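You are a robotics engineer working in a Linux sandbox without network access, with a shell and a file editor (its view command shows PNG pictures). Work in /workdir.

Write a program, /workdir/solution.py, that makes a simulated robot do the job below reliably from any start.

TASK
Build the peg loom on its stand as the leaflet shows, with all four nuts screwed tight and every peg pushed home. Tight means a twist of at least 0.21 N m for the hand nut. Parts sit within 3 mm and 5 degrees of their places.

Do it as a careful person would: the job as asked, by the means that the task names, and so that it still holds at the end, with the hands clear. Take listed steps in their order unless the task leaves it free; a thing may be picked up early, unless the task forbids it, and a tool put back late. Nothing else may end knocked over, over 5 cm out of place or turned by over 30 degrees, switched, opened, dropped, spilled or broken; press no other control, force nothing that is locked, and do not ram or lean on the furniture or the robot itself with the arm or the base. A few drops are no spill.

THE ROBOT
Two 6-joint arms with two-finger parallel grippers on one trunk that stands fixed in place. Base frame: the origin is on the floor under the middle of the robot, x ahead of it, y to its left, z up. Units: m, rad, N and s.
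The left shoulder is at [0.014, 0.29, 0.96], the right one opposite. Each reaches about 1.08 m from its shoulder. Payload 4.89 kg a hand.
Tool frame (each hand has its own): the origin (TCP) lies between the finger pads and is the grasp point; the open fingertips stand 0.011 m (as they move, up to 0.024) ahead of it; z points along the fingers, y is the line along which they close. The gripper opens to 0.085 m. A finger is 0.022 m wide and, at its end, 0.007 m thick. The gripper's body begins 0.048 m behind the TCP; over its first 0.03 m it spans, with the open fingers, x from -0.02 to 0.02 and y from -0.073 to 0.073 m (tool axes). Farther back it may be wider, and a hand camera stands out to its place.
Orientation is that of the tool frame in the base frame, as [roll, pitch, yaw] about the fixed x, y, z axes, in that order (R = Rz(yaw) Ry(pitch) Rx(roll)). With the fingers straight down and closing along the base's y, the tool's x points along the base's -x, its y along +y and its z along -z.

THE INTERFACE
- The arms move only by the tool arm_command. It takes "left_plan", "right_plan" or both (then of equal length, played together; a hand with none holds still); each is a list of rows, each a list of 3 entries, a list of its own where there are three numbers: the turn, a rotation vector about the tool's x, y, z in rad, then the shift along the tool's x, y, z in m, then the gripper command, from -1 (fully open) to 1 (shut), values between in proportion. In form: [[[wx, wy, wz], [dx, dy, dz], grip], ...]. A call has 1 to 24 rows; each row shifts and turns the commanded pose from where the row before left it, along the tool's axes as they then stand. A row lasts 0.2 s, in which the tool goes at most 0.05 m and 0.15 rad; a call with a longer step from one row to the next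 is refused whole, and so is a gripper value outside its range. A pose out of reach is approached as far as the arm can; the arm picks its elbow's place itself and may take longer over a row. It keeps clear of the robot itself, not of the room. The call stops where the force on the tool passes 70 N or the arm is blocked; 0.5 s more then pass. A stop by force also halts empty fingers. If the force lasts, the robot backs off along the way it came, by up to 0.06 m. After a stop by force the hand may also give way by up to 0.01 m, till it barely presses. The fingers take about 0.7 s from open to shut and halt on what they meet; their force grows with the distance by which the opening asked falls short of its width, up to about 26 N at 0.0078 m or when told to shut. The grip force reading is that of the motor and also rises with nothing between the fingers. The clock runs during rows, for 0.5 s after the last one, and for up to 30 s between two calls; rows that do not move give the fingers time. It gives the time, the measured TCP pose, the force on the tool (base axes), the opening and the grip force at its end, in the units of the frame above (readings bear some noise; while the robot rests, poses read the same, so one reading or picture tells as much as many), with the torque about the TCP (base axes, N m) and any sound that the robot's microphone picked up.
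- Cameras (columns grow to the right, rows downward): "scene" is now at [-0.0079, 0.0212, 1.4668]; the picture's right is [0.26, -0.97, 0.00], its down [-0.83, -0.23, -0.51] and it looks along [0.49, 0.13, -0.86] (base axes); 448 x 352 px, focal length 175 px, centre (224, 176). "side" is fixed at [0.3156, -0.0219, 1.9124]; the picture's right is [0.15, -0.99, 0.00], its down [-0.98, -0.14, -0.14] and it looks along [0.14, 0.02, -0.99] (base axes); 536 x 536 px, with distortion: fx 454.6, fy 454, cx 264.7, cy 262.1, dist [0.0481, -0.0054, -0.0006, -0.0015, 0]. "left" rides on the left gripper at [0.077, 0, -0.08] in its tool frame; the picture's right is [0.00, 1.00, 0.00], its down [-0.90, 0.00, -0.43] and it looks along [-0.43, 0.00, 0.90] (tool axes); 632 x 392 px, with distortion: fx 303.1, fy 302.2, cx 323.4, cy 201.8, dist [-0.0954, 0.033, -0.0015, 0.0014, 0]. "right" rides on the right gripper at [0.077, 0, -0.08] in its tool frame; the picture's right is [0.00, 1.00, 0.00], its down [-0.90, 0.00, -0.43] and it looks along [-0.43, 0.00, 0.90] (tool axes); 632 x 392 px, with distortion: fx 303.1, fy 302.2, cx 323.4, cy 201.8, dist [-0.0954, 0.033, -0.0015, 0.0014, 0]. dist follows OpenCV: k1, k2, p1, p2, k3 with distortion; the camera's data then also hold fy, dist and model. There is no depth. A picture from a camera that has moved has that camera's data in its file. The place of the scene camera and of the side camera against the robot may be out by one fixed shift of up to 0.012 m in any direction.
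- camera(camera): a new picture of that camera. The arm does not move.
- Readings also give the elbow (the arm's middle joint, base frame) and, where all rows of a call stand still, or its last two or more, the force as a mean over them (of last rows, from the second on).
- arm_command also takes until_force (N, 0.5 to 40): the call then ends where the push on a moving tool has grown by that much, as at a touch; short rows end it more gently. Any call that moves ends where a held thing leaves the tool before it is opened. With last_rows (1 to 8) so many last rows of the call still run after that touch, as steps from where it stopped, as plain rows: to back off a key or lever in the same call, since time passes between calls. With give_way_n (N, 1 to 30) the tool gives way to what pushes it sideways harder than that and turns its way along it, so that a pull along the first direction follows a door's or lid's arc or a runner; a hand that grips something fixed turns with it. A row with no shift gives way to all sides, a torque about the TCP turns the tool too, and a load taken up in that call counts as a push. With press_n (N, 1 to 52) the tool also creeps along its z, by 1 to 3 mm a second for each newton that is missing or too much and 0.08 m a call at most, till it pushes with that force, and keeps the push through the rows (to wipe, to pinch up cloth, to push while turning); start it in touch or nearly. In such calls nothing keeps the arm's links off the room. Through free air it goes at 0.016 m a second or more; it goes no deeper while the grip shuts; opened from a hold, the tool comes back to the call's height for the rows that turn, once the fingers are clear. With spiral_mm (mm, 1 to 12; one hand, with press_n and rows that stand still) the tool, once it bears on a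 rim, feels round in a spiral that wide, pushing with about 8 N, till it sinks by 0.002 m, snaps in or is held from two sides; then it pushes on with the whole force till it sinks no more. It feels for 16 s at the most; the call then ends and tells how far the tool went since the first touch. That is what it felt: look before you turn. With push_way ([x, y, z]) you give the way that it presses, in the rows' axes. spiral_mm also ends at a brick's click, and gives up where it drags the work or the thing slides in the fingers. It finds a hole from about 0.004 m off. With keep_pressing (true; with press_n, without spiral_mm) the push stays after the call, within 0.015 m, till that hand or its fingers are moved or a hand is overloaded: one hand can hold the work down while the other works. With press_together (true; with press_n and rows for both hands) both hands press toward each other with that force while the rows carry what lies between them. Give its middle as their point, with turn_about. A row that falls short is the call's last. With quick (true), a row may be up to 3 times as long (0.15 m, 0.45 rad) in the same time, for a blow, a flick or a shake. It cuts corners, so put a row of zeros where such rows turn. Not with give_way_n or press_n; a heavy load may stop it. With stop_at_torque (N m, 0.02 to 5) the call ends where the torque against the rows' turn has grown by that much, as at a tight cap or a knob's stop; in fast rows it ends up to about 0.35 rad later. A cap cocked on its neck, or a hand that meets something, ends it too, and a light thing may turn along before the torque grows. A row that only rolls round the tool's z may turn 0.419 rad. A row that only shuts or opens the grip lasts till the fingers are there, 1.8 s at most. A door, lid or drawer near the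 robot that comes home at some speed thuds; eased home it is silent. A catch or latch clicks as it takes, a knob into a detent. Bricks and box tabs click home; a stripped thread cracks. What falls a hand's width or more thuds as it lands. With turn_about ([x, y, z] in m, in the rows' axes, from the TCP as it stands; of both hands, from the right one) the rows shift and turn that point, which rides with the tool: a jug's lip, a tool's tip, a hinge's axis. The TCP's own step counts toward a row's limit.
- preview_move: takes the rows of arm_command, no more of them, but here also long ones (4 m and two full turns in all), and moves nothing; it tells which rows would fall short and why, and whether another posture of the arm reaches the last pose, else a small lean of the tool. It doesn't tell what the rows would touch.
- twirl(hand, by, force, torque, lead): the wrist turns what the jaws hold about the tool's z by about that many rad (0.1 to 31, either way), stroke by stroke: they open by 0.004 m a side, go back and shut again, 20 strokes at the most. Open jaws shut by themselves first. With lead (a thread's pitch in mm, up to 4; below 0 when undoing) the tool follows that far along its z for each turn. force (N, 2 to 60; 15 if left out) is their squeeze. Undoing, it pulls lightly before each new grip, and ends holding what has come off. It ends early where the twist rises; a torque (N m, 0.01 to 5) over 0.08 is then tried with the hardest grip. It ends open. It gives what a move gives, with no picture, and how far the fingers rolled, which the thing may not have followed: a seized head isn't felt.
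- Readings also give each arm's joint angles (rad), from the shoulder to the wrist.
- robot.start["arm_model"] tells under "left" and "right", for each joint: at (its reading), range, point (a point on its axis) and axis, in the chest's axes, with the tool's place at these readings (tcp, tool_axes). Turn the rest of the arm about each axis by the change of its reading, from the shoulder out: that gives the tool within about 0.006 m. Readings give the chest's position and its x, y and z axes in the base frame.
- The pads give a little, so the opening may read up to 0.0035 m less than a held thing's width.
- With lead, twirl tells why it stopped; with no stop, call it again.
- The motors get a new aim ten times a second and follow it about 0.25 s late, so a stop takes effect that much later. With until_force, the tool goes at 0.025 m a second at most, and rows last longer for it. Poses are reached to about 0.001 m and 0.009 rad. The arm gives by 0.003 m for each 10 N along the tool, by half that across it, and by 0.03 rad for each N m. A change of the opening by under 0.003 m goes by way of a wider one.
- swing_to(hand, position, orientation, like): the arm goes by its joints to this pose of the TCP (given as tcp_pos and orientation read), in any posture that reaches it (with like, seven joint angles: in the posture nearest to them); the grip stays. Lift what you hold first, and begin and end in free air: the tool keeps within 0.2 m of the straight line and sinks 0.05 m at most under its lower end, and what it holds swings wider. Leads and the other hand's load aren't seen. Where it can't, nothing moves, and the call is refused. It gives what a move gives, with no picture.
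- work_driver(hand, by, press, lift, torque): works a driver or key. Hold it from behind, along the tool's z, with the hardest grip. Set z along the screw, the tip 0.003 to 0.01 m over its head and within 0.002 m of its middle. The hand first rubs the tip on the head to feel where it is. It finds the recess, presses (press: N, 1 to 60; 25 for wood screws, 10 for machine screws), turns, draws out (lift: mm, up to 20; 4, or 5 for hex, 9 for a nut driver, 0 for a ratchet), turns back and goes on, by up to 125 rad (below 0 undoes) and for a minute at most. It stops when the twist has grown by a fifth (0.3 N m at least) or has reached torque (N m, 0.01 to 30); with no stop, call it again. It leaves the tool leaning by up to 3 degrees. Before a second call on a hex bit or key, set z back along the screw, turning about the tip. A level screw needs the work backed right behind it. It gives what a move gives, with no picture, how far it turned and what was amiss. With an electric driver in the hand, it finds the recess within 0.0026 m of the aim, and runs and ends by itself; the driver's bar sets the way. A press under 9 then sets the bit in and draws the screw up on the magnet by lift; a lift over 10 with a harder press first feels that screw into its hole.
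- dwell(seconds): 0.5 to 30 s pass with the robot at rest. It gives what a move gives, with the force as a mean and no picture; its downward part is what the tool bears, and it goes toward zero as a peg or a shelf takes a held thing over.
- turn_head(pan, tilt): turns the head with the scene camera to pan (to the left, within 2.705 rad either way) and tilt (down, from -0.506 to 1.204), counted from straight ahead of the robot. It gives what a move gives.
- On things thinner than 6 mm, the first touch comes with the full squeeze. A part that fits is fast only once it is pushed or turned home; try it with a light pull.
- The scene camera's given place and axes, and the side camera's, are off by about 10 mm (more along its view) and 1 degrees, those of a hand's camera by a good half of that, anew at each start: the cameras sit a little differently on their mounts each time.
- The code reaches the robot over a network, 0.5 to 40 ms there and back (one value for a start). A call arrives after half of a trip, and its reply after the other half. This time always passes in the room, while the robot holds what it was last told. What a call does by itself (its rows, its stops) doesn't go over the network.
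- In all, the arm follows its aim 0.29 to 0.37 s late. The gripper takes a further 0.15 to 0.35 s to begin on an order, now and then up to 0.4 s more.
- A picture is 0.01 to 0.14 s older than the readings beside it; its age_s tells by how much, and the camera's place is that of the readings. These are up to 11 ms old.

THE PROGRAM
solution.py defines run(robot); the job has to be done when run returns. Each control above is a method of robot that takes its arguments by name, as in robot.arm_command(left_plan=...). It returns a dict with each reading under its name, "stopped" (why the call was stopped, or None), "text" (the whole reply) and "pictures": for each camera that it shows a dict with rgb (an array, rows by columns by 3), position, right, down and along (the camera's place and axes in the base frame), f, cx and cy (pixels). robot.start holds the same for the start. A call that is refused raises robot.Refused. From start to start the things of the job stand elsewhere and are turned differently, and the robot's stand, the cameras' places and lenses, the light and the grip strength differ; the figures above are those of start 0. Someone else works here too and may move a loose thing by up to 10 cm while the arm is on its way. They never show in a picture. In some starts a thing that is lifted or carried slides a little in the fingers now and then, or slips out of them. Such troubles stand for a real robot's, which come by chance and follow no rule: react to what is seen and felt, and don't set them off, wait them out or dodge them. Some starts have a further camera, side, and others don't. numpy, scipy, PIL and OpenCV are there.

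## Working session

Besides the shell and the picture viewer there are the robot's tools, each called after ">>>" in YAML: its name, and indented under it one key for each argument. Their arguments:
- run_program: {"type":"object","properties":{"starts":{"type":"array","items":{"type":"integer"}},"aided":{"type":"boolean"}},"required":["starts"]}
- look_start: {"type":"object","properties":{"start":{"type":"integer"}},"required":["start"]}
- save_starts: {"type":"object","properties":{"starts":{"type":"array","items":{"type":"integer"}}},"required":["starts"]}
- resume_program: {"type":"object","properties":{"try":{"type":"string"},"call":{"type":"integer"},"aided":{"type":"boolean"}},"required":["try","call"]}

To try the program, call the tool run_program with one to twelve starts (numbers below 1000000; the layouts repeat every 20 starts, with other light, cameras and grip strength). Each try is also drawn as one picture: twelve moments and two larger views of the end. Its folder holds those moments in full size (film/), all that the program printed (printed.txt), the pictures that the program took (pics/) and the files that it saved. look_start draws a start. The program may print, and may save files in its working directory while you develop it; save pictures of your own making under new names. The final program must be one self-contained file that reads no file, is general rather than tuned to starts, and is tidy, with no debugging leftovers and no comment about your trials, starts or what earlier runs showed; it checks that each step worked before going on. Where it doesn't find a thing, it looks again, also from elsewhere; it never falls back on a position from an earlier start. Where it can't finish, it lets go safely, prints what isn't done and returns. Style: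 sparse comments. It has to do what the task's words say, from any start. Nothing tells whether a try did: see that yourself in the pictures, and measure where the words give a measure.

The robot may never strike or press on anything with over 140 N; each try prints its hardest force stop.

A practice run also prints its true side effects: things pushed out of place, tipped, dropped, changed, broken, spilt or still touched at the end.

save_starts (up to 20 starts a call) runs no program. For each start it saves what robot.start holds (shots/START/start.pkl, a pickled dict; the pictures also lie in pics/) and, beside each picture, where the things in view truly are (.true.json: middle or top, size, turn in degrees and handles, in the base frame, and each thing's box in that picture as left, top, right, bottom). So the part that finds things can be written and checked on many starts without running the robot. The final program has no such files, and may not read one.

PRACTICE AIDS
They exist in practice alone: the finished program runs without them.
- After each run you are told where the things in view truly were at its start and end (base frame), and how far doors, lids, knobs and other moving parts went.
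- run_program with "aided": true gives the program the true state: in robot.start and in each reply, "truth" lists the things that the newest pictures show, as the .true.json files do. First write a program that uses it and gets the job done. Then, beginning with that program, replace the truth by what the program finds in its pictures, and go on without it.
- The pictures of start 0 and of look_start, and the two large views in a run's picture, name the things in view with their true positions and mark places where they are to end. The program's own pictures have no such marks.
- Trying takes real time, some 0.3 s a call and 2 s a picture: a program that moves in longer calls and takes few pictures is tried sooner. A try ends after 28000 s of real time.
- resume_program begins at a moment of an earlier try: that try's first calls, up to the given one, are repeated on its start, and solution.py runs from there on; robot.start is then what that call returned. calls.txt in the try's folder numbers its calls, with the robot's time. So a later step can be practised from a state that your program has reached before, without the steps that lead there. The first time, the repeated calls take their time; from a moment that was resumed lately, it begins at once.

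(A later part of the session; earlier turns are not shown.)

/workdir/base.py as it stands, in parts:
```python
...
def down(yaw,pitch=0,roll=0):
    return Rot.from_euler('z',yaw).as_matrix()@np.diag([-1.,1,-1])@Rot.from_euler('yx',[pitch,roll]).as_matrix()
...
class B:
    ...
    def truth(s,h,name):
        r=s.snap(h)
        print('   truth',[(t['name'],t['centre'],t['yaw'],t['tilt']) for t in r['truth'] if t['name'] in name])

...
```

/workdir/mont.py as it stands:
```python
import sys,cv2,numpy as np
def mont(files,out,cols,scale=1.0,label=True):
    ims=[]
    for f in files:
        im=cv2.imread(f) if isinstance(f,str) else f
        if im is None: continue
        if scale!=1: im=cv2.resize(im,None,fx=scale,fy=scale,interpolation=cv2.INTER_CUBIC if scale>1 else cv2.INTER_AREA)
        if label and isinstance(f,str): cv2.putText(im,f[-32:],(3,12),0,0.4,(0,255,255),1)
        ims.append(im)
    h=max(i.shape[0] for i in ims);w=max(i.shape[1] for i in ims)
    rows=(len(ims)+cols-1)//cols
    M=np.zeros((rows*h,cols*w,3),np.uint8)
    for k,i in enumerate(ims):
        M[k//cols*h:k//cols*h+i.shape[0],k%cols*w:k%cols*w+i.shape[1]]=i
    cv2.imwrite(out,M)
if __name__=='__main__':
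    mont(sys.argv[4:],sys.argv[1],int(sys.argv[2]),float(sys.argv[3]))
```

View /workdir/v/a.png

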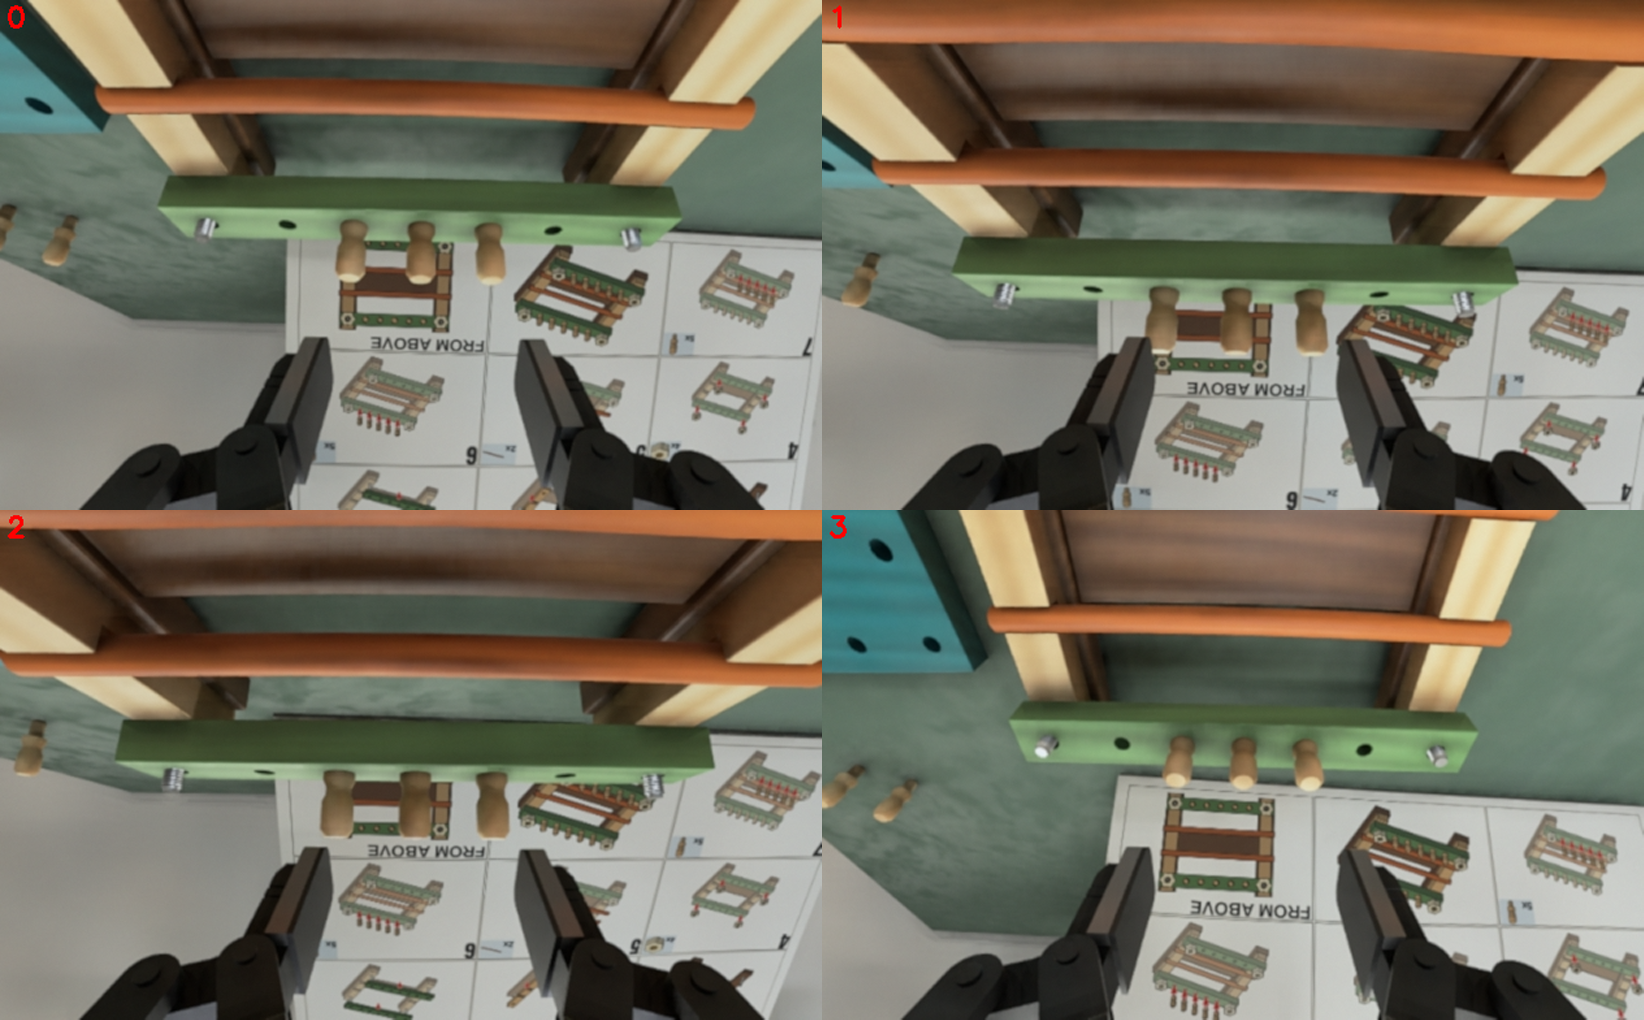

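```bash
cd /workdir; python3 - <<'E'
import pickle,json,glob,numpy as np
for s in range(20):
    st=pickle.load(open(f'shots/{s}/start.pkl','rb'))
    T={}
    for f in glob.glob(f'shots/{s}/pics/*.true.json'):
        for t in json.load(open(f))['things']: T[(t['name'],tuple(t['centre']))]=t
    L=np.array([0.06,0.42]);R=np.array([0.06,-0.42])
    S=[t for t in T.values() if t['name']=='loom stand'][0];a=np.radians(S['yaw']);c=np.array(S['centre'][:2])
    studs=[c+i*0.1*np.array([np.cos(a),np.sin(a)])+j*0.082*np.array([-np.sin(a),np.cos(a)]) for i in(-1,1) for j in(-1,1)]
    def rng(n,B):
        d=[np.linalg.norm(np.array(t['centre'][:2])-B) for t in T.values() if t['name'] in n]
        return '%.2f-%.2f'%(min(d),max(d)) if d else '-'
    print(s,np.round(st['left_tcp_pos'],2),np.round(st['right_tcp_pos'],2),'stand',c,S['yaw'],'studL %.2f R %.2f'%(max(np.linalg.norm(x-L) for x in studs),max(np.linalg.norm(x-R) for x in studs)),'railL',rng(['notched rail','peg bar'],L),'rodL',rng(['lease rod'],L),'pegL',rng(['warp peg','hand nut'],L),'R',rng(['warp peg','hand nut'],R),np.round(st['chest position'],3))
print(sorted({t['name'] for s in range(20) for f in glob.glob(f'shots/{s}/pics/*.true.json') for t in json.load(open(f))['things']}))
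E
python3 mont.py v/a.png 4 0.7 shots/{0,2,4,6,7,9,15,17,18,12,13,14}/pics/000_left.png
```

```text
0 [0.63 0.07 1.  ] [ 0.6  -0.45  1.08] stand [0.492 0.11 ] -90.0 studL 0.66 R 0.81 railL 0.39-0.46 rodL 0.35-0.38 pegL 0.65-0.87 R 0.30-0.65 [-0.   -0.    0.96]
1 [0.53 0.2  1.07] [ 0.58 -0.18  0.99] stand [0.522 0.174] -92.0 studL 0.64 R 0.88 railL 0.41-0.61 rodL 0.36-0.39 pegL 0.57-0.93 R 0.44-0.75 [ 0.   -0.    0.96]
2 [0.62 0.24 1.  ] [ 0.65 -0.37  1.01] stand [0.479 0.205] -178.0 studL 0.60 R 0.88 railL 0.28-0.38 rodL 0.33-0.36 pegL 0.54-0.81 R 0.35-0.63 [ 0.   -0.    0.96]
3 [0.53 0.17 0.99] [ 0.51 -0.22  1.08] stand [0.477 0.118] -81.0 studL 0.64 R 0.81 railL 0.31-0.36 rodL 0.33-0.36 pegL 0.50-0.86 R 0.32-0.62 [ 0.   -0.    0.96]
4 [0.55 0.1  1.01] [ 0.5  -0.26  1.04] stand [0.525 0.139] -4.0 studL 0.67 R 0.85 railL 0.38-0.46 rodL 0.39-0.42 pegL 0.56-0.77 R 0.25-0.68 [-0.   -0.    0.96]
5 [0.57 0.41 1.02] [ 0.65 -0.23  1.01] stand [0.485 0.217] -94.0 studL 0.59 R 0.89 railL 0.29-0.47 rodL 0.27-0.31 pegL 0.47-0.76 R 0.42-0.68 [0.   0.   0.96]
6 [0.56 0.23 1.03] [ 0.54 -0.16  1.04] stand [0.574 0.174] -90.0 studL 0.69 R 0.91 railL 0.46-0.53 rodL 0.38-0.41 pegL 0.50-0.82 R 0.47-0.75 [-0.   -0.    0.96]
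7 [0.59 0.39 1.02] [ 0.55 -0.11  1.02] stand [0.42  0.282] -91.0 studL 0.50 R 0.92 railL 0.27-0.49 rodL 0.22-0.26 pegL 0.36-0.78 R 0.39-0.78 [-0.    0.    0.96]
8 [0.61 0.3  1.07] [ 0.59 -0.21  1.07] stand [0.459 0.218] -91.0 studL 0.57 R 0.88 railL 0.33-0.50 rodL 0.28-0.31 pegL 0.42-0.78 R 0.39-0.70 [-0.   -0.    0.96]
9 [0.66 0.42 1.08] [ 0.6  -0.23  1.01] stand [0.478 0.209] -92.0 studL 0.59 R 0.88 railL 0.33-0.39 rodL 0.31-0.35 pegL 0.42-0.71 R 0.41-0.73 [ 0.   -0.    0.96]
10 [0.67 0.18 1.  ] [ 0.61 -0.23  1.08] stand [0.47  0.134] -90.0 studL 0.63 R 0.82 railL 0.33-0.41 rodL 0.37-0.40 pegL 0.56-0.77 R 0.37-0.72 [0.   0.   0.96]
11 [0.61 0.35 1.02] [ 0.54 -0.14  0.98] stand [0.565 0.244] -88.0 studL 0.65 R 0.96 railL 0.40-0.55 rodL 0.31-0.35 pegL 0.42-0.82 R 0.53-0.78 [0.   0.   0.96]
12 [0.63 0.15 1.02] [ 0.62 -0.35  0.98] stand [0.492 0.11 ] -90.0 studL 0.66 R 0.81 railL 0.38-0.49 rodL 0.38-0.41 pegL 0.54-0.92 R 0.33-0.69 [0.   0.   0.96]
13 [0.69 0.32 1.01] [ 0.63 -0.23  1.06] stand [0.43 0.19] -90.0 studL 0.56 R 0.84 railL 0.26-0.37 rodL 0.27-0.30 pegL 0.42-0.68 R 0.33-0.68 [-0.    0.    0.96]
14 [0.58 0.27 1.08] [ 0.61 -0.23  0.98] stand [0.447 0.213] -91.0 studL 0.56 R 0.87 railL 0.34-0.43 rodL 0.29-0.32 pegL 0.44-0.74 R 0.38-0.74 [ 0.   -0.    0.96]
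15 [0.69 0.23 0.99] [ 0.65 -0.32  1.01] stand [0.737 0.058] -141.0 studL 0.88 R 0.94 railL 0.75-0.96 rodL 0.56-0.60 pegL 0.48-0.90 R 0.44-0.68 [-0.    0.    0.96]
16 [0.67 0.38 1.01] [ 0.55 -0.12  1.05] stand [0.435 0.217] -91.0 studL 0.55 R 0.87 railL 0.30-0.44 rodL 0.28-0.31 pegL 0.45-0.79 R 0.32-0.76 [0.   0.   0.96]
17 [0.62 0.22 0.99] [ 0.7  -0.36  1.01] stand [0.702 0.087] -133.0 studL 0.83 R 0.93 railL 0.73-0.93 rodL 0.54-0.58 pegL 0.53-0.92 R 0.55-0.74 [ 0.   -0.    0.96]
18 [0.71 0.32 1.02] [ 0.71 -0.27  1.02] stand [0.483 0.223] -87.0 studL 0.59 R 0.90 railL 0.37-0.50 rodL 0.29-0.33 pegL 0.52-0.75 R 0.41-0.79 [-0.   -0.    0.96]
19 [0.68 0.28 1.04] [ 0.66 -0.28  1.09] stand [0.513 0.128] -93.0 studL 0.66 R 0.84 railL 0.40-0.43 rodL 0.40-0.42 pegL 0.54-0.88 R 0.41-0.70 [-0.    0.    0.96]
['lease rod', 'loom stand', 'notched rail', 'peg bar', 'warp peg']
```

View /workdir/v/a.png

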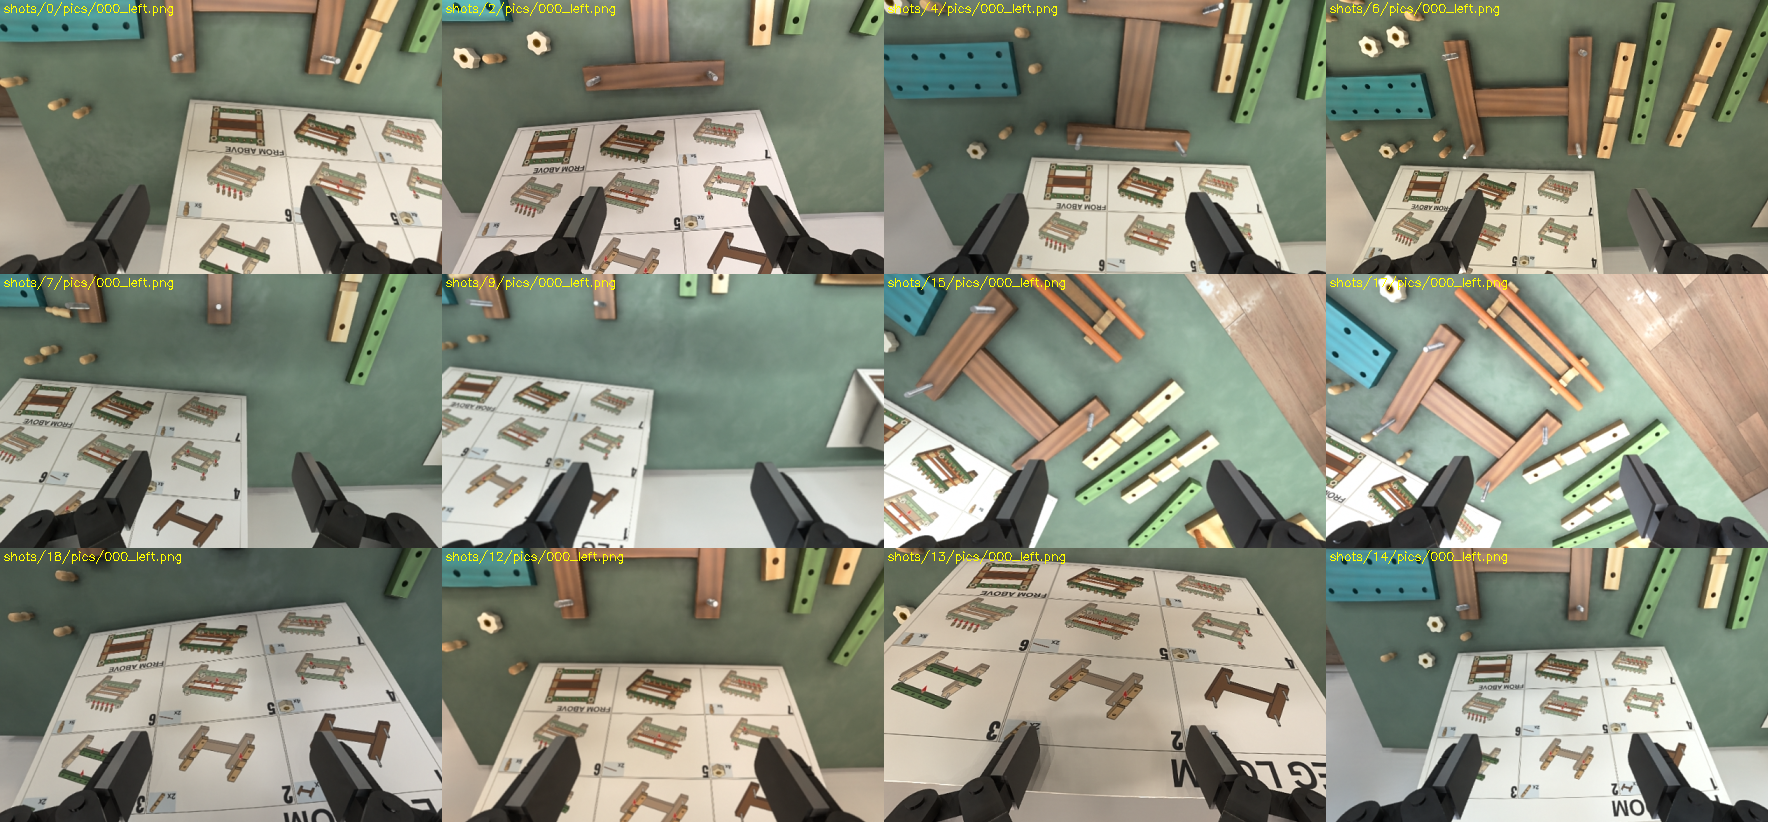

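```bash
mkdir -p /workdir/src; cd /workdir/src; cat > a_geom.py <<'E'
"""Builds the peg loom: rails, bars, nuts, lease rods, then the pegs of the far and of the near bar."""
import itertools
from functools import cached_property

import cv2
import numpy as np
from scipy import ndimage
from scipy.optimize import least_squares
from scipy.spatial.transform import Rotation

X, Y, Z = np.eye(3)
norm = np.linalg.norm


class Trouble(Exception):
    """A step did not work and may be tried again."""


def turn(v):
    return cv2.Rodrigues(np.asarray(v, float))[0]


def rotvec(R):
    return Rotation.from_matrix(R).as_rotvec()


def wrap(a, period=2 * np.pi):
    return (a + period / 2) % period - period / 2


def heading(v):
    return np.arctan2(v[1], v[0])


def swing(a, b):
    """The rotation vector of the least turn from direction a to b."""
    axis = np.cross(a, b)
    return axis / max(norm(axis), 1e-12) * np.arctan2(norm(axis), a @ b)


def pose(p, R=np.eye(3)):
    T = np.eye(4)
    T[:3, :3], T[:3, 3] = R, p
    return T


def inverse(T):
    return pose(-T[:3, :3].T @ T[:3, 3], T[:3, :3].T)


def apply(T, points):
    return np.asarray(points, float) @ T[:3, :3].T + T[:3, 3]


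def shifted(T, d):
    return pose(T[:3, 3] + d, T[:3, :3])


def tool(yaw, pitch=0.0):
    """Fingers down, the camera behind the direction yaw; a positive pitch lowers the camera."""
    return turn(yaw * Z) @ turn((np.pi + pitch) * Y)

E
cat > c_arm.py <<'E'

class Arm:
    def __init__(self, robot, side):
        self.robot, self.side = robot, side
        model = robot.start['arm_model'][side]
        self.joints = [i for i, axis in enumerate(model['axis']) if any(axis)]
        self.home, self.limits, points, axes = (np.array(model[k])[self.joints] for k in ('at', 'range', 'point', 'axis'))
        chest = pose(robot.start['chest position'], np.array(robot.start['chest axes']).T)
        self.points = apply(chest, points)
        self.axes = axes / norm(axes, axis=1)[:, None] @ chest[:3, :3].T
        self.tip = chest @ pose(model['tcp'], np.array(model['tool_axes']).T)
        self.mount = np.zeros(6)
        self.order = -1.0
        self.load = None
        self.read(robot.start)

    def read(self, reply):
        get = lambda key: np.array(reply[f'{self.side}_{key}'], float)
        self.T = pose(get('tcp_pos'), Rotation.from_euler('xyz', get('orientation')).as_matrix())
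        self.p, self.R = self.T[:3, 3], self.T[:3, :3]
        self.q = get('joint angles')[self.joints]
        self.width, self.force, self.torque = float(get('width')), get('contact_force'), get('ft_torque')
        self.stopped = reply['stopped']

    def chain(self, q):
        """The tool's pose and each joint's point and axis."""
        R, t, points, axes = np.eye(3), np.zeros(3), [], []
        for point, axis, angle in zip(self.points, self.axes, q - self.home):
            points.append(R @ point + t)
            axes.append(R @ axis)
            R = R @ turn(axis * angle)
            t = points[-1] - R @ point
        return pose(t, R) @ self.tip, np.array(points), np.array(axes)

    def solve(self, T):
        """Joint angles for a pose with the elbow up and some margin to every limit, or None."""
        q = self.home.copy()
        pan = wrap(heading(T[:3, 3] - self.points[0]) - heading(self.tip[:3, 3] - self.points[0]))
        q[0] += pan * self.axes[0, 2]
        q[5] += wrap(heading(T[:3, 1]) - heading(self.tip[:3, 1]) - pan) * self.axes[5, 2]
        for _ in range(25):
            now, points, axes = self.chain(q)
            error = np.r_[T[:3, 3] - now[:3, 3], rotvec(T[:3, :3] @ now[:3, :3].T)]
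            if norm(error) < 5e-4:
                q[5] = wrap(q[5])
                inside = np.all(q > self.limits[:, 0] + 0.05) and np.all(q < self.limits[:, 1] - 0.05)
                return q if inside and 0.4 < q[4] < np.pi - 0.4 else None
            J = np.c_[np.cross(axes, now[:3, 3] - points), axes].T
            step = np.linalg.solve(J.T @ J + 1e-5 * np.eye(6), J.T @ error)
            q += step * min(1, 0.5 / np.abs(step).max())
            q[2] = np.clip(q[2], 0.22, self.limits[2, 1] - 0.06)
        return None

    def line(self, A, B, twist=None, step=0.045):
        """Poses from A to B; twist picks the way round about the tool's axis."""
        lean = swing(A[:3, 2], B[:3, 2])
        roll = heading((turn(lean) @ A[:3, :3]).T @ B[:3, 0])
        if twist is not None:
            roll = twist + wrap(roll - twist)
        way = B[:3, 3] - A[:3, 3]
        n = int(max(norm(way) / step, np.hypot(norm(lean), roll) / 0.14)) + 1
        return [pose(A[:3, 3] + way * t, turn(lean * t) @ A[:3, :3] @ turn(roll * t * Z)) for t in np.arange(1, n + 1) / n]

    def twist_to(self, q):
        """The roll about the tool's axis that keeps the wrist within its range on the way to q."""
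        return -(q - self.q)[[0, 5]] @ np.sign(self.axes[[0, 5], 2])

    def rows(self, poses):
        steps = [inverse(A) @ B for A, B in zip([self.T] + poses, poses)]
        return [[rotvec(S[:3, :3]).tolist(), S[:3, 3].tolist(), self.order] for S in steps]

    def play(self, rows, **options):
        """Plays rows; False if the robot stopped them."""
        for i in range(0, len(rows), 24):
            self.read(self.robot.arm_command(**{self.side + '_plan': rows[i:i + 24]}, **options))
            if self.stopped:
                return False
        return True

    def steady(self, T):
        """Keeps the present angles where they differ from those of T by the wrist's play alone."""
        error = rotvec(T[:3, :3] @ self.R.T)
        gain = 0 if norm(error) < 0.005 else 0.5 if norm(error) < 0.012 else 1
        return pose(T[:3, 3], turn(gain * error) @ self.R)

    def step(self, T, step=0.045, **options):
        return self.play(self.rows(self.line(self.T, self.steady(T), step=step)), **options)

    def settle(self, T, tolerance, tries=4):
        """Corrects the pose in free air until it is within tolerance."""
        for _ in range(tries):
            if norm(T[:3, 3] - self.p) < tolerance and norm(rotvec(T[:3, :3] @ self.R.T)) < 0.009:
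                return
            if not self.step(T):
                raise Trouble(f'the {self.side} arm was stopped: {self.stopped}')

    def set_opening(self, width):
        self.order = float(np.clip(1 - 2 * width / 0.085, -1, 1))

    def grip(self, width):
        self.set_opening(width)
        self.play([[[0, 0, 0], [0, 0, 0], self.order]])

E
cat > ../collect.py <<'E'
import pickle,time
def run(robot):
    log=[];truth={}
    arms={s:Arm(robot,s) for s in('left','right')}
    def note(r):
        for t in r.get('truth',[]): truth[(t['name'],tuple(t['centre']))]=t
    note(robot.start)
    def go(a,T,up=False):
        q=a.solve(T)
        if q is None: print('no ik',a.side,T[:3,3].round(2));return False
        P=a.line(a.T,T,a.twist_to(q))
        ok=a.play(a.rows(P))
        e=norm(a.p-T[:3,3])
        if not ok or e>0.008: print('bad',a.side,T[:3,3].round(2),e,a.stopped)
        return True
    def snap(a,tag):
        r=robot.camera(camera=a.side);note(r)
        log.append(dict(tag=tag,side=a.side,pic=r['pictures'][a.side],T=a.T,width=a.width))
    L,R=arms['left'],arms['right']
    park={'left':pose([0.35,0.62,1.15],tool(0)),'right':pose([0.35,-0.42,1.15],tool(0))}
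    for a in (L,R):
        go(a,pose([a.p[0],a.p[1],1.15],a.R))
    go(R,park['right'])
    def view(c,yaw,pitch,d):
        Rr=tool(yaw,pitch);ax=Rr@np.array([-0.43,0,0.903])
        return pose(np.array(c)-ax*d-Rr@[0.077,0,-0.08],Rr)
    def get(n): return [t for t in truth.values() if t['name'] in n]
    for a,ys in((L,(0.1,0.42)),(R,(-0.15,))):
        for y in ys:
            go(a,pose([0.55,y,1.15],tool(0,0.3)));snap(a,'over')
            go(a,pose([0.62,y,1.15],tool(0,-0.1)));snap(a,'over')
        S=get(['loom stand'])[0];sy=np.radians(S['yaw'])+np.pi/2;sy=wrap(sy,np.pi/2) if abs(wrap(sy,np.pi/2))<0.5 else -0.8
        f=np.array([np.cos(sy),np.sin(sy),0])
        c=np.mean([t['centre'] for t in get(['peg bar','notched rail'] if a is L else ['warp peg','hand nut'])],0);c[2]=0.758
        if a is L: c=0.75*c+0.25*np.array([*S['centre'][:2],0.758])
        c=c-0.04*f
        go(a,shifted(view(c,sy,0,0.3),0.15*Z))
        for yaw,pitch,d in((0,0.3,0.33),(1.3,0.3,0.3),(1.3,-0.15,0.33),(0,-0.25,0.26),(-1.3,-0.15,0.33),(-1.3,0.3,0.3),(0,0.1,0.22)):
            if go(a,view(c,sy+yaw,pitch,d)): snap(a,'cal')
        a.set_opening(0.04)
        go(a,shifted(a.T,0.05*Z))
        if go(a,pose([*S['centre'][:2],0.9],tool(sy))): snap(a,'stand')
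        if a is L:
            for t in get(['notched rail'])[:1]+get(['peg bar'])[:1]+get(['lease rod'])[:1]:
                y=sy+wrap(np.radians(t['yaw'])-sy,np.pi)
                if go(a,pose([*t['centre'][:2],0.88],tool(y))): snap(a,t['name'])
        else:
            a.set_opening(0.03)
            P=get(['warp peg']);P.sort(key=lambda t:t['centre'][2])
            for t in get(['hand nut'])[:1]+P[:2]+P[-1:]:
                if go(a,pose([*t['centre'][:2],0.87],tool(sy))): snap(a,t['name'])
        a.set_opening(0.085)
        go(a,pose([a.p[0],a.p[1],1.1],a.R));go(a,park[a.side])
    pickle.dump(dict(log=log,truth=list(truth.values())),open('data.pkl','wb'))
    print(len(truth),robot.preview_move(left_plan=L.rows([pose([0.27,0.45,0.77],tool(0))])))
E
cd ..; cat src/a_geom.py src/c_arm.py collect.py > solution.py; python3 - <<'E'
import pickle,time
from solution import *
class Rb: start=pickle.load(open('shots/0/start.pkl','rb'))
for s in('left','right'):
    a=Arm(Rb,s);print(a.q,a.solve(a.T),a.axes[[0,5],2]);t=time.time()
    for T in (pose([0.5,0.1,0.8],tool(1.)),pose([0.5,0.1,0.8],tool(-2.,0.8)),pose([0.96,0.42,0.77],tool(0)),pose([0.31,0.42,0.77],tool(0))):
        q=a.solve(T);print(q,a.twist_to(q) if q is not None else '')
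    print(time.time()-t)
print(tool(0.3,0.44))
from base import down;print(down(0.3,0.44))
E
```

```text
[0.344 0.431 1.417 1.848 1.571 0.344] [0.34340988 0.43125758 1.41704987 1.84815937 1.57122351 0.34236705] [-1.          0.99999994]
[0.3801057  0.4355331  2.02049225 2.45607619 1.57066506 1.37965567] -0.9995499721794723
[ 0.69096035  0.6299369   1.84943793  2.21939563  2.33629864 -1.20429285] 1.8952531985105532
[-0.14895012  1.26673468  0.4972251   1.76401122  1.57066503 -0.14940015] 0.0004500335364939212
None 
0.04424691200256348
[-0.309  0.075  1.646  1.723  1.571 -0.309] [-0.30929693  0.07665226  1.64540763  1.72194128  1.57040145 -0.30948991] [ 1.         -0.99999963]
[ 0.67009537  0.67444255  1.58746261  2.26191149  1.57078925 -0.32950486] -0.9996002292027808
[0.51489363 0.7425758  2.04985622 3.48773533 1.13680825 2.6747775 ] 2.1598838738084387
None 
[1.12779743 1.1678848  0.70006098 1.86795307 1.57078905 1.12819719] 0.0003997626914908903
0.03809547424316406
[[-0.86434228 -0.29552021 -0.40691551]
 [-0.2673724   0.95533649 -0.12587372]
 [ 0.42593947  0.         -0.90475166]]
[[-0.8643 -0.2955 -0.4069]
 [-0.2674  0.9553 -0.1259]
 [ 0.4259  0.     -0.9048]]
```

>>> run_program:
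  starts: [7,15]
  aided: true

```text
start 7: the program ran to its end; ended at 77 s after 68 calls; force stops 0; side effects: none; picture: runs/018_start7/film.png
truly, at the start (base frame, m): loom stand middle [0.42, 0.282, 0.773], turned -91.0 degrees; notched rail middle [0.329, 0.44, 0.749], turned -1.0 degrees; peg bar middle [0.323, 0.506, 0.749], turned 0.0 degrees; lease rod middle [0.22, 0.263, 0.758], turned -96.0 degrees; warp peg middle [0.579, 0.164, 0.76], turned -2.0 degrees; warp peg middle [0.579, 0.069, 0.76], turned -6.0 degrees; warp peg middle [0.227, 0.006, 0.76], turned 175.0 degrees; warp peg middle [0.33, -0.133, 0.76], turned 149.0 degrees; warp peg middle [0.555, -0.015, 0.76], turned 122.0 degrees; notched rail middle [0.444, 0.575, 0.749], turned -2.0 degrees; peg bar middle [0.502, 0.634, 0.749], turned -6.0 degrees; lease rod middle [0.264, 0.258, 0.758], turned -96.0 degrees; warp peg middle [0.638, -0.099, 0.76], turned 90.0 degrees; warp peg middle [0.213, 0.09, 0.76], turned 152.0 degrees; warp peg middle [0.564, 0.102, 0.76], turned 96.0 degrees; warp peg middle [0.345, 0.106, 0.76], turned 34.0 degrees
truly, at the end (base frame, m): loom stand middle [0.42, 0.282, 0.773], turned -91.0 degrees; notched rail middle [0.329, 0.44, 0.749], turned -1.0 degrees; peg bar middle [0.323, 0.506, 0.749], turned 0.0 degrees; lease rod middle [0.22, 0.263, 0.758], turned -96.0 degrees; warp peg middle [0.579, 0.164, 0.76], turned -2.0 degrees; warp peg middle [0.579, 0.069, 0.76], turned -6.0 degrees; warp peg middle [0.227, 0.006, 0.76], turned 175.0 degrees; warp peg middle [0.33, -0.133, 0.76], turned 149.0 degrees; warp peg middle [0.555, -0.015, 0.76], turned 122.0 degrees; notched rail middle [0.444, 0.575, 0.749], turned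 -2.0 degrees; peg bar middle [0.502, 0.634, 0.749], turned -6.0 degrees; lease rod middle [0.264, 0.258, 0.758], turned -96.0 degrees; warp peg middle [0.638, -0.099, 0.76], turned 90.0 degrees; warp peg middle [0.213, 0.09, 0.76], turned 152.0 degrees; warp peg middle [0.564, 0.102, 0.76], turned 96.0 degrees; warp peg middle [0.345, 0.106, 0.76], turned 34.0 degrees
 short by 0.079 m and 0.0 rad; another posture of the arm reaches the last pose)", 'left hand would fall short': "row 1 (row 1: the arm would meet the robot's body; short by 0.079 m and 0.0 rad; another posture of the arm reaches the last pose)", 'truth': [{'name': 'loom stand', 'centre': [0.42, 0.282, 0.773], 'size': [0.236, 0.21, 0.065], 'yaw': -91.0, 'tilt': 0, 'foot_top_z': [0.74, 0.805]}, {'name': 'notched rail', 'centre': [0.329, 0.44, 0.749], 'size': [0.21, 0.026, 0.018], 'yaw': -1.0, 'tilt': 0, 'foot_top_z': [0.74, 0.758]}, {'name': 'peg bar', 'centre': [0.323, 0.506, 0.749], 'size': [0.236, 0.028, 0.018], 'yaw': 0.0, 'tilt': 0, 'foot_top_z': [0.74, 0.758]}, {'name': 'lease rod', 'centre': [0.22, 0.263, 0.758], 'size': [0.24, 0.012, 0.012], 'yaw': -96.0, 'tilt': 0, 'foot_top_z': [0.752, 0.764]}, {'name': 'warp peg', 'centre': [0.579, 0.164, 0.76], 'size': [0.013, 0.013, 0.039], 'yaw': -2.0, 'tilt': 0, 'foot_top_z': [0.74, 0.779]}, {'name': 'warp peg', 'centre': [0.579, 0.069, 0.76], 'size': [0.013, 0.013, 0.039], 'yaw': -6.0, 'tilt': 0, 'foot_top_z': [0.74, 0.779]}, {'name': 'warp peg', 'centre': [0.227, 0.006, 0.76], 'size': [0.013, 0.013, 0.039], 'yaw': 175.0, 'tilt': 0, 'foot_top_z': [0.74, 0.779]}, {'name': 'warp peg', 'centre': [0.33, -0.133, 0.76], 'size': [0.013, 0.013, 0.039], 'yaw': 149.0, 'tilt': 0, 'foot_top_z': [0.74, 0.779]}, {'name': 'warp peg', 'centre': [0.555, -0.015, 0.76], 'size':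 [0.013, 0.013, 0.039], 'yaw': 122.0, 'tilt': 0, 'foot_top_z': [0.74, 0.779]}, {'name': 'notched rail', 'centre': [0.444, 0.575, 0.749], 'size': [0.21, 0.026, 0.018], 'yaw': -2.0, 'tilt': 0, 'foot_top_z': [0.74, 0.758]}, {'name': 'peg bar', 'centre': [0.502, 0.634, 0.749], 'size': [0.236, 0.028, 0.018], 'yaw': -6.0, 'tilt': 0, 'foot_top_z': [0.74, 0.758]}, {'name': 'lease rod', 'centre': [0.264, 0.258, 0.758], 'size': [0.24, 0.012, 0.012], 'yaw': -96.0, 'tilt': 0, 'foot_top_z': [0.752, 0.764]}, {'name': 'warp peg', 'centre': [0.638, -0.099, 0.76], 'size': [0.013, 0.013, 0.039], 'yaw': 90.0, 'tilt': 0, 'foot_top_z': [0.74, 0.779]}, {'name': 'warp peg', 'centre': [0.213, 0.09, 0.76], 'size': [0.013, 0.013, 0.039], 'yaw': 152.0, 'tilt': 0, 'foot_top_z': [0.74, 0.779]}, {'name': 'warp peg', 'centre': [0.564, 0.102, 0.76], 'size': [0.013, 0.013, 0.039], 'yaw': 96.0, 'tilt': 0, 'foot_top_z': [0.74, 0.779]}, {'name': 'warp peg', 'centre': [0.345, 0.106, 0.76], 'size': [0.013, 0.013, 0.039], 'yaw': 34.0, 'tilt': 0, 'foot_top_z': [0.74, 0.779]}], 'pictures': {}}

start 15: the program ran to its end; ended at 81 s after 68 calls; force stops 0; side effects: none; picture: runs/018_start15/film.png
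truly, at the start (base frame, m): loom stand middle [0.737, 0.058, 0.773], turned -141.0 degrees; notched rail middle [0.791, 0.245, 0.749], turned -44.0 degrees; peg bar middle [0.88, 0.237, 0.749], turned -47.0 degrees; lease rod middle [0.562, 0.17, 0.758], turned -133.0 degrees; warp peg middle [0.381, -0.124, 0.76], turned -69.0 degrees; warp peg middle [0.463, -0.221, 0.76], turned -47.0 degrees; warp peg middle [0.626, -0.284, 0.76], turned 59.0 degrees; warp peg middle [0.497, -0.043, 0.76], turned -135.0 degrees; warp peg middle [0.372, 0.013, 0.76], turned 133.0 degrees; notched rail middle [0.882, 0.318, 0.749], turned -46.0 degrees; peg bar middle [1.017, 0.324, 0.749], turned 151.0 degrees; lease rod middle [0.595, 0.14, 0.758], turned -133.0 degrees; warp peg middle [0.546, 0.007, 0.76], turned 2.0 degrees; warp peg middle [0.635, -0.177, 0.76], turned -49.0 degrees; warp peg middle [0.468, 0.0, 0.76], turned -8.0 degrees; warp peg middle [0.445, 0.139, 0.76], turned 104.0 degrees
truly, at the end (base frame, m): loom stand middle [0.737, 0.058, 0.773], turned -141.0 degrees; notched rail middle [0.791, 0.245, 0.749], turned -44.0 degrees; peg bar middle [0.88, 0.237, 0.749], turned -47.0 degrees; lease rod middle [0.562, 0.17, 0.758], turned -133.0 degrees; warp peg middle [0.381, -0.124, 0.76], turned -69.0 degrees; warp peg middle [0.463, -0.221, 0.76], turned -47.0 degrees; warp peg middle [0.626, -0.284, 0.76], turned 59.0 degrees; warp peg middle [0.497, -0.043, 0.76], turned -135.0 degrees; warp peg middle [0.372, 0.013, 0.76], turned 133.0 degrees; notched rail middle [0.882, 0.318, 0.749], turned -46.0 degrees; peg bar middle [1.017, 0.324, 0.749], turned 151.0 degrees; lease rod middle [0.595, 0.14, 0.758], turned -133.0 degrees; warp peg middle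 [0.546, 0.007, 0.76], turned 2.0 degrees; warp peg middle [0.635, -0.177, 0.76], turned -49.0 degrees; warp peg middle [0.468, 0.0, 0.76], turned -8.0 degrees; warp peg middle [0.445, 0.139, 0.76], turned 104.0 degrees
081 m and 0.0 rad; another posture of the arm reaches the last pose)", 'left hand would fall short': "row 1 (row 1: the arm would meet the robot's body; short by 0.081 m and 0.0 rad; another posture of the arm reaches the last pose)", 'truth': [{'name': 'loom stand', 'centre': [0.737, 0.058, 0.773], 'size': [0.236, 0.21, 0.065], 'yaw': -141.0, 'tilt': 0, 'foot_top_z': [0.74, 0.805]}, {'name': 'notched rail', 'centre': [0.791, 0.245, 0.749], 'size': [0.21, 0.026, 0.018], 'yaw': -44.0, 'tilt': 0, 'foot_top_z': [0.74, 0.758]}, {'name': 'peg bar', 'centre': [0.88, 0.237, 0.749], 'size': [0.236, 0.028, 0.018], 'yaw': -47.0, 'tilt': 0, 'foot_top_z': [0.74, 0.758]}, {'name': 'lease rod', 'centre': [0.562, 0.17, 0.758], 'size': [0.24, 0.012, 0.012], 'yaw': -133.0, 'tilt': 0, 'foot_top_z': [0.752, 0.764]}, {'name': 'warp peg', 'centre': [0.381, -0.124, 0.76], 'size': [0.013, 0.013, 0.039], 'yaw': -69.0, 'tilt': 0, 'foot_top_z': [0.74, 0.779]}, {'name': 'warp peg', 'centre': [0.463, -0.221, 0.76], 'size': [0.013, 0.013, 0.039], 'yaw': -47.0, 'tilt': 0, 'foot_top_z': [0.74, 0.779]}, {'name': 'warp peg', 'centre': [0.626, -0.284, 0.76], 'size': [0.013, 0.013, 0.039], 'yaw': 59.0, 'tilt': 0, 'foot_top_z': [0.74, 0.779]}, {'name': 'warp peg', 'centre': [0.497, -0.043, 0.76], 'size': [0.013, 0.013, 0.039], 'yaw': -135.0, 'tilt': 0, 'foot_top_z': [0.74, 0.779]}, {'name': 'warp peg', 'centre': [0.372, 0.013, 0.76], 'size': [0.013, 0.013, 0.039], 'yaw': 133.0, 'tilt': 0, 'foot_top_z': [0.74, 0.779]}, {'name': 'notched rail', 'centre': [0.882, 0.318, 0.749], 'size': [0.21,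 0.026, 0.018], 'yaw': -46.0, 'tilt': 0, 'foot_top_z': [0.74, 0.758]}, {'name': 'peg bar', 'centre': [1.017, 0.324, 0.749], 'size': [0.236, 0.028, 0.018], 'yaw': 151.0, 'tilt': 0, 'foot_top_z': [0.74, 0.758]}, {'name': 'lease rod', 'centre': [0.595, 0.14, 0.758], 'size': [0.24, 0.012, 0.012], 'yaw': -133.0, 'tilt': 0, 'foot_top_z': [0.752, 0.764]}, {'name': 'warp peg', 'centre': [0.546, 0.007, 0.76], 'size': [0.013, 0.013, 0.039], 'yaw': 2.0, 'tilt': 0, 'foot_top_z': [0.74, 0.779]}, {'name': 'warp peg', 'centre': [0.635, -0.177, 0.76], 'size': [0.013, 0.013, 0.039], 'yaw': -49.0, 'tilt': 0, 'foot_top_z': [0.74, 0.779]}, {'name': 'warp peg', 'centre': [0.468, 0.0, 0.76], 'size': [0.013, 0.013, 0.039], 'yaw': -8.0, 'tilt': 0, 'foot_top_z': [0.74, 0.779]}, {'name': 'warp peg', 'centre': [0.445, 0.139, 0.76], 'size': [0.013, 0.013, 0.039], 'yaw': 104.0, 'tilt': 0, 'foot_top_z': [0.74, 0.779]}], 'pictures': {}}
```

```bash
cd /workdir; for s in 7 15; do cut -c1-200 runs/018_start$s/printed.txt; ls -l --time-style=full-iso runs/018_start$s/pics | sed -n '2p;$p'; done; cat > showdata.py <<'E'
import cv2,sys,pickle
from mont import mont
L=pickle.load(open(sys.argv[1]+'/data.pkl','rb'))['log']
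idx=eval(sys.argv[2]) if len(sys.argv)>2 else range(len(L))
ims=[]
for i in idx:
    im=L[i]['pic']['rgb'][:,:,::-1].copy();cv2.putText(im,str(i)+L[i]['tag'],(5,20),0,0.7,(0,0,255),2);ims.append(im)
mont(ims,'v/a.png',int(sys.argv[3]) if len(sys.argv)>3 else 5,float(sys.argv[4]) if len(sys.argv)>4 else 0.6)
E
python3 showdata.py runs/018_start15
```

```text
bad left [0.29 0.48 0.9 ] 0.01216671412678801 None
bad left [0.22 0.26 0.88] 0.16782532585995477 None
16 {'stopped': None, 'text': "left hand would fall short: row 1 (row 1: the arm would meet the robot's body; short by 0.079 m and 0.0 rad; another posture of the arm reaches the last pose)", 'left han
-rw-r--r-- 1 agent agent    270 1970-01-01 00:00:00.000000000 +0000 000_left.json
-rw-r--r-- 1 agent agent 298768 1970-01-01 00:00:00.000000000 +0000 077_right.png
16 {'stopped': None, 'text': "left hand would fall short: row 1 (row 1: the arm would meet the robot's body; short by 0.081 m and 0.0 rad; another posture of the arm reaches the last pose)", 'left han
-rw-r--r-- 1 agent agent    275 1970-01-01 00:00:00.000000000 +0000 000_left.json
-rw-r--r-- 1 agent agent 280853 1970-01-01 00:00:00.000000000 +0000 077_right.png
```

View /workdir/v/a.png

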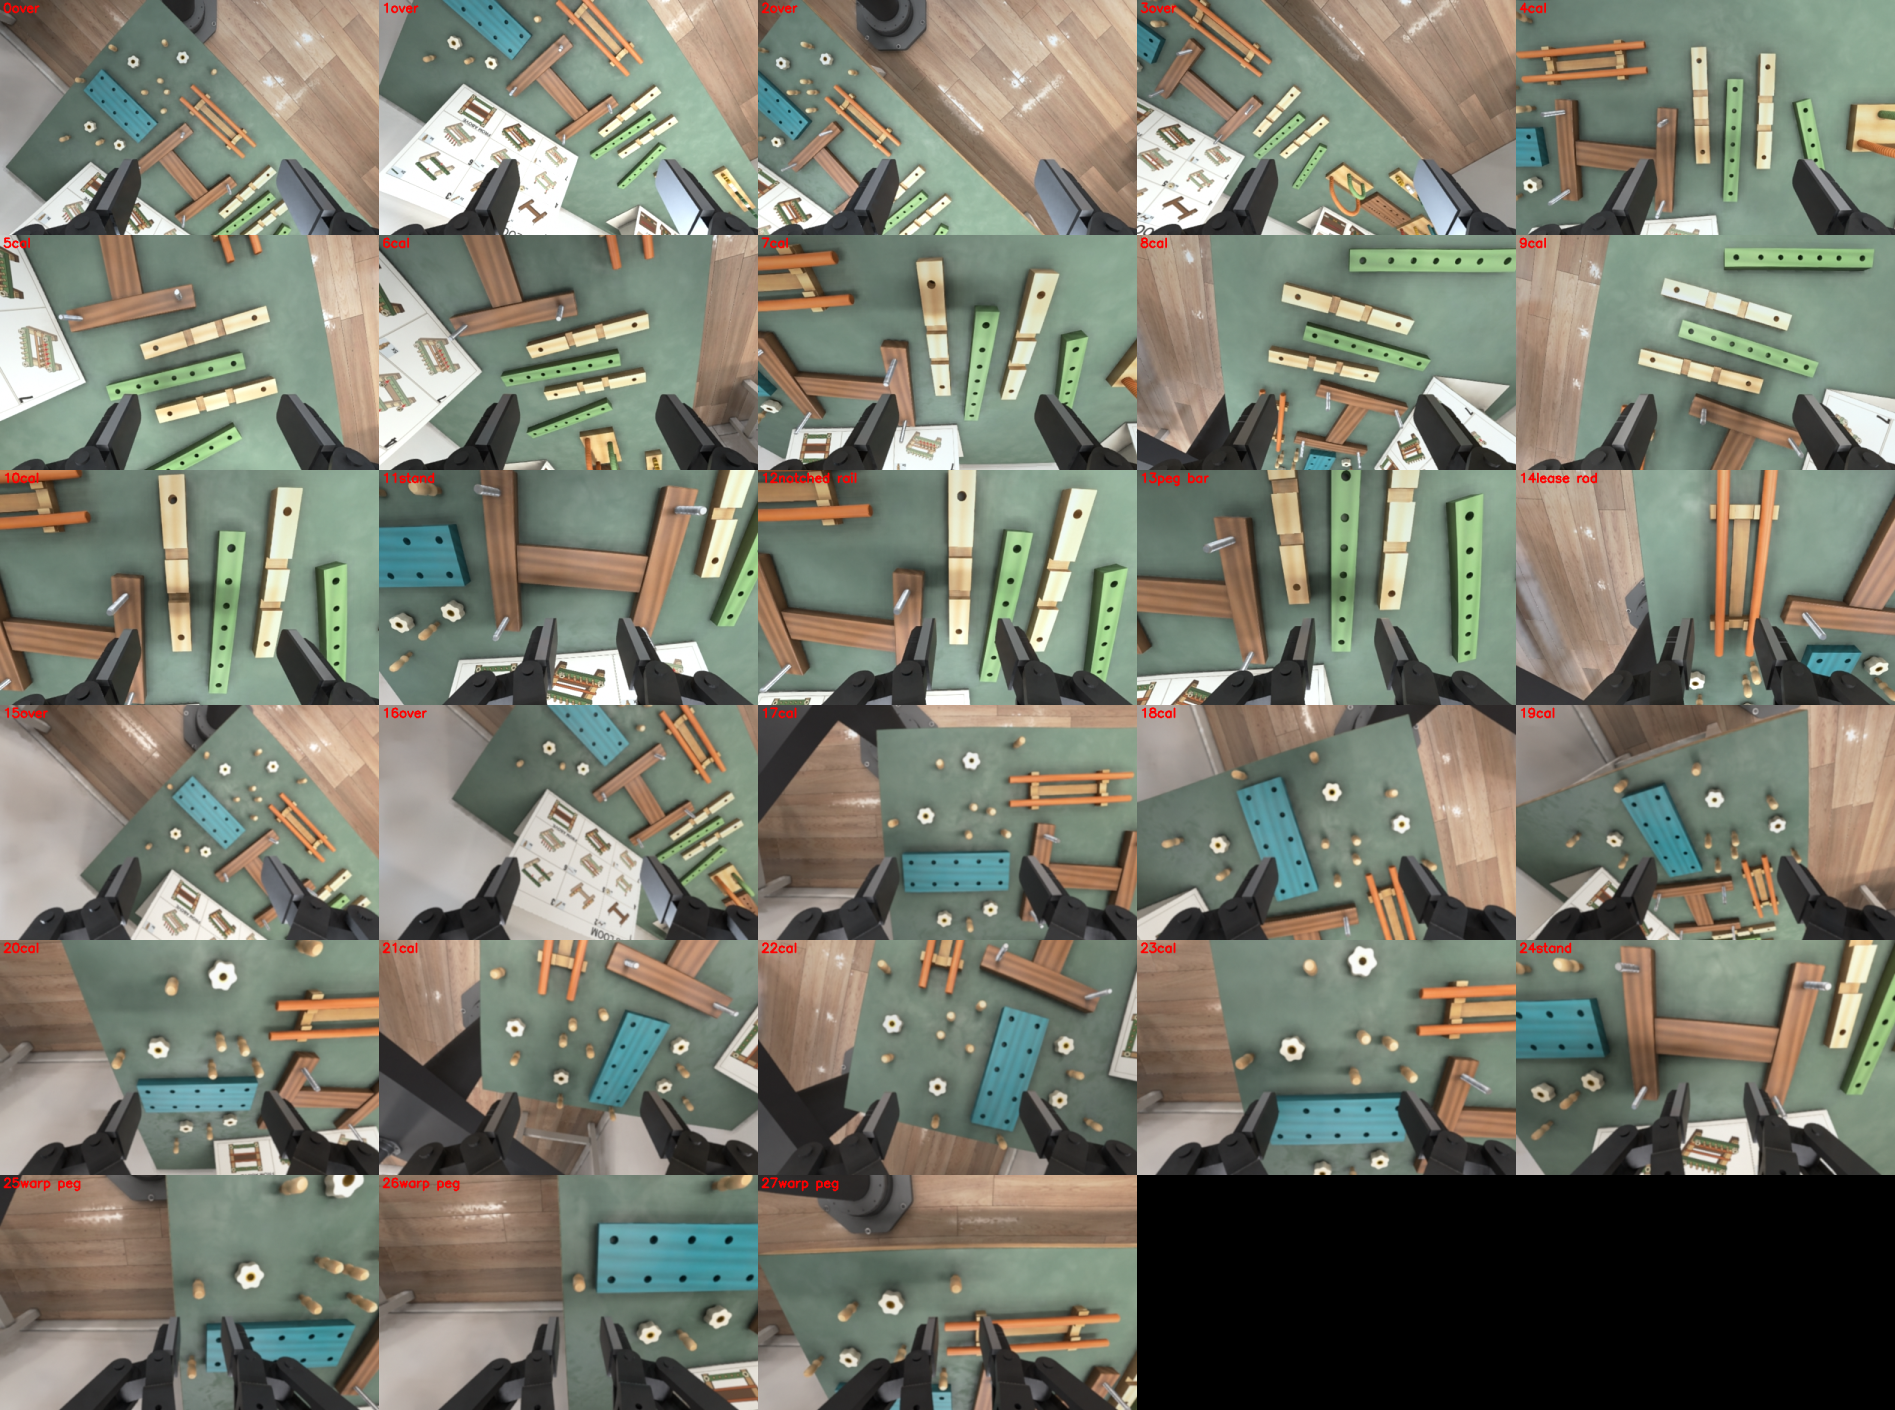

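```bash
cd /workdir; sed -i 's/^    print(len(truth),robot.preview_move.*/    pass/' collect.py; cat src/a_geom.py src/c_arm.py collect.py > solution.py
```

```text
(no output)
```

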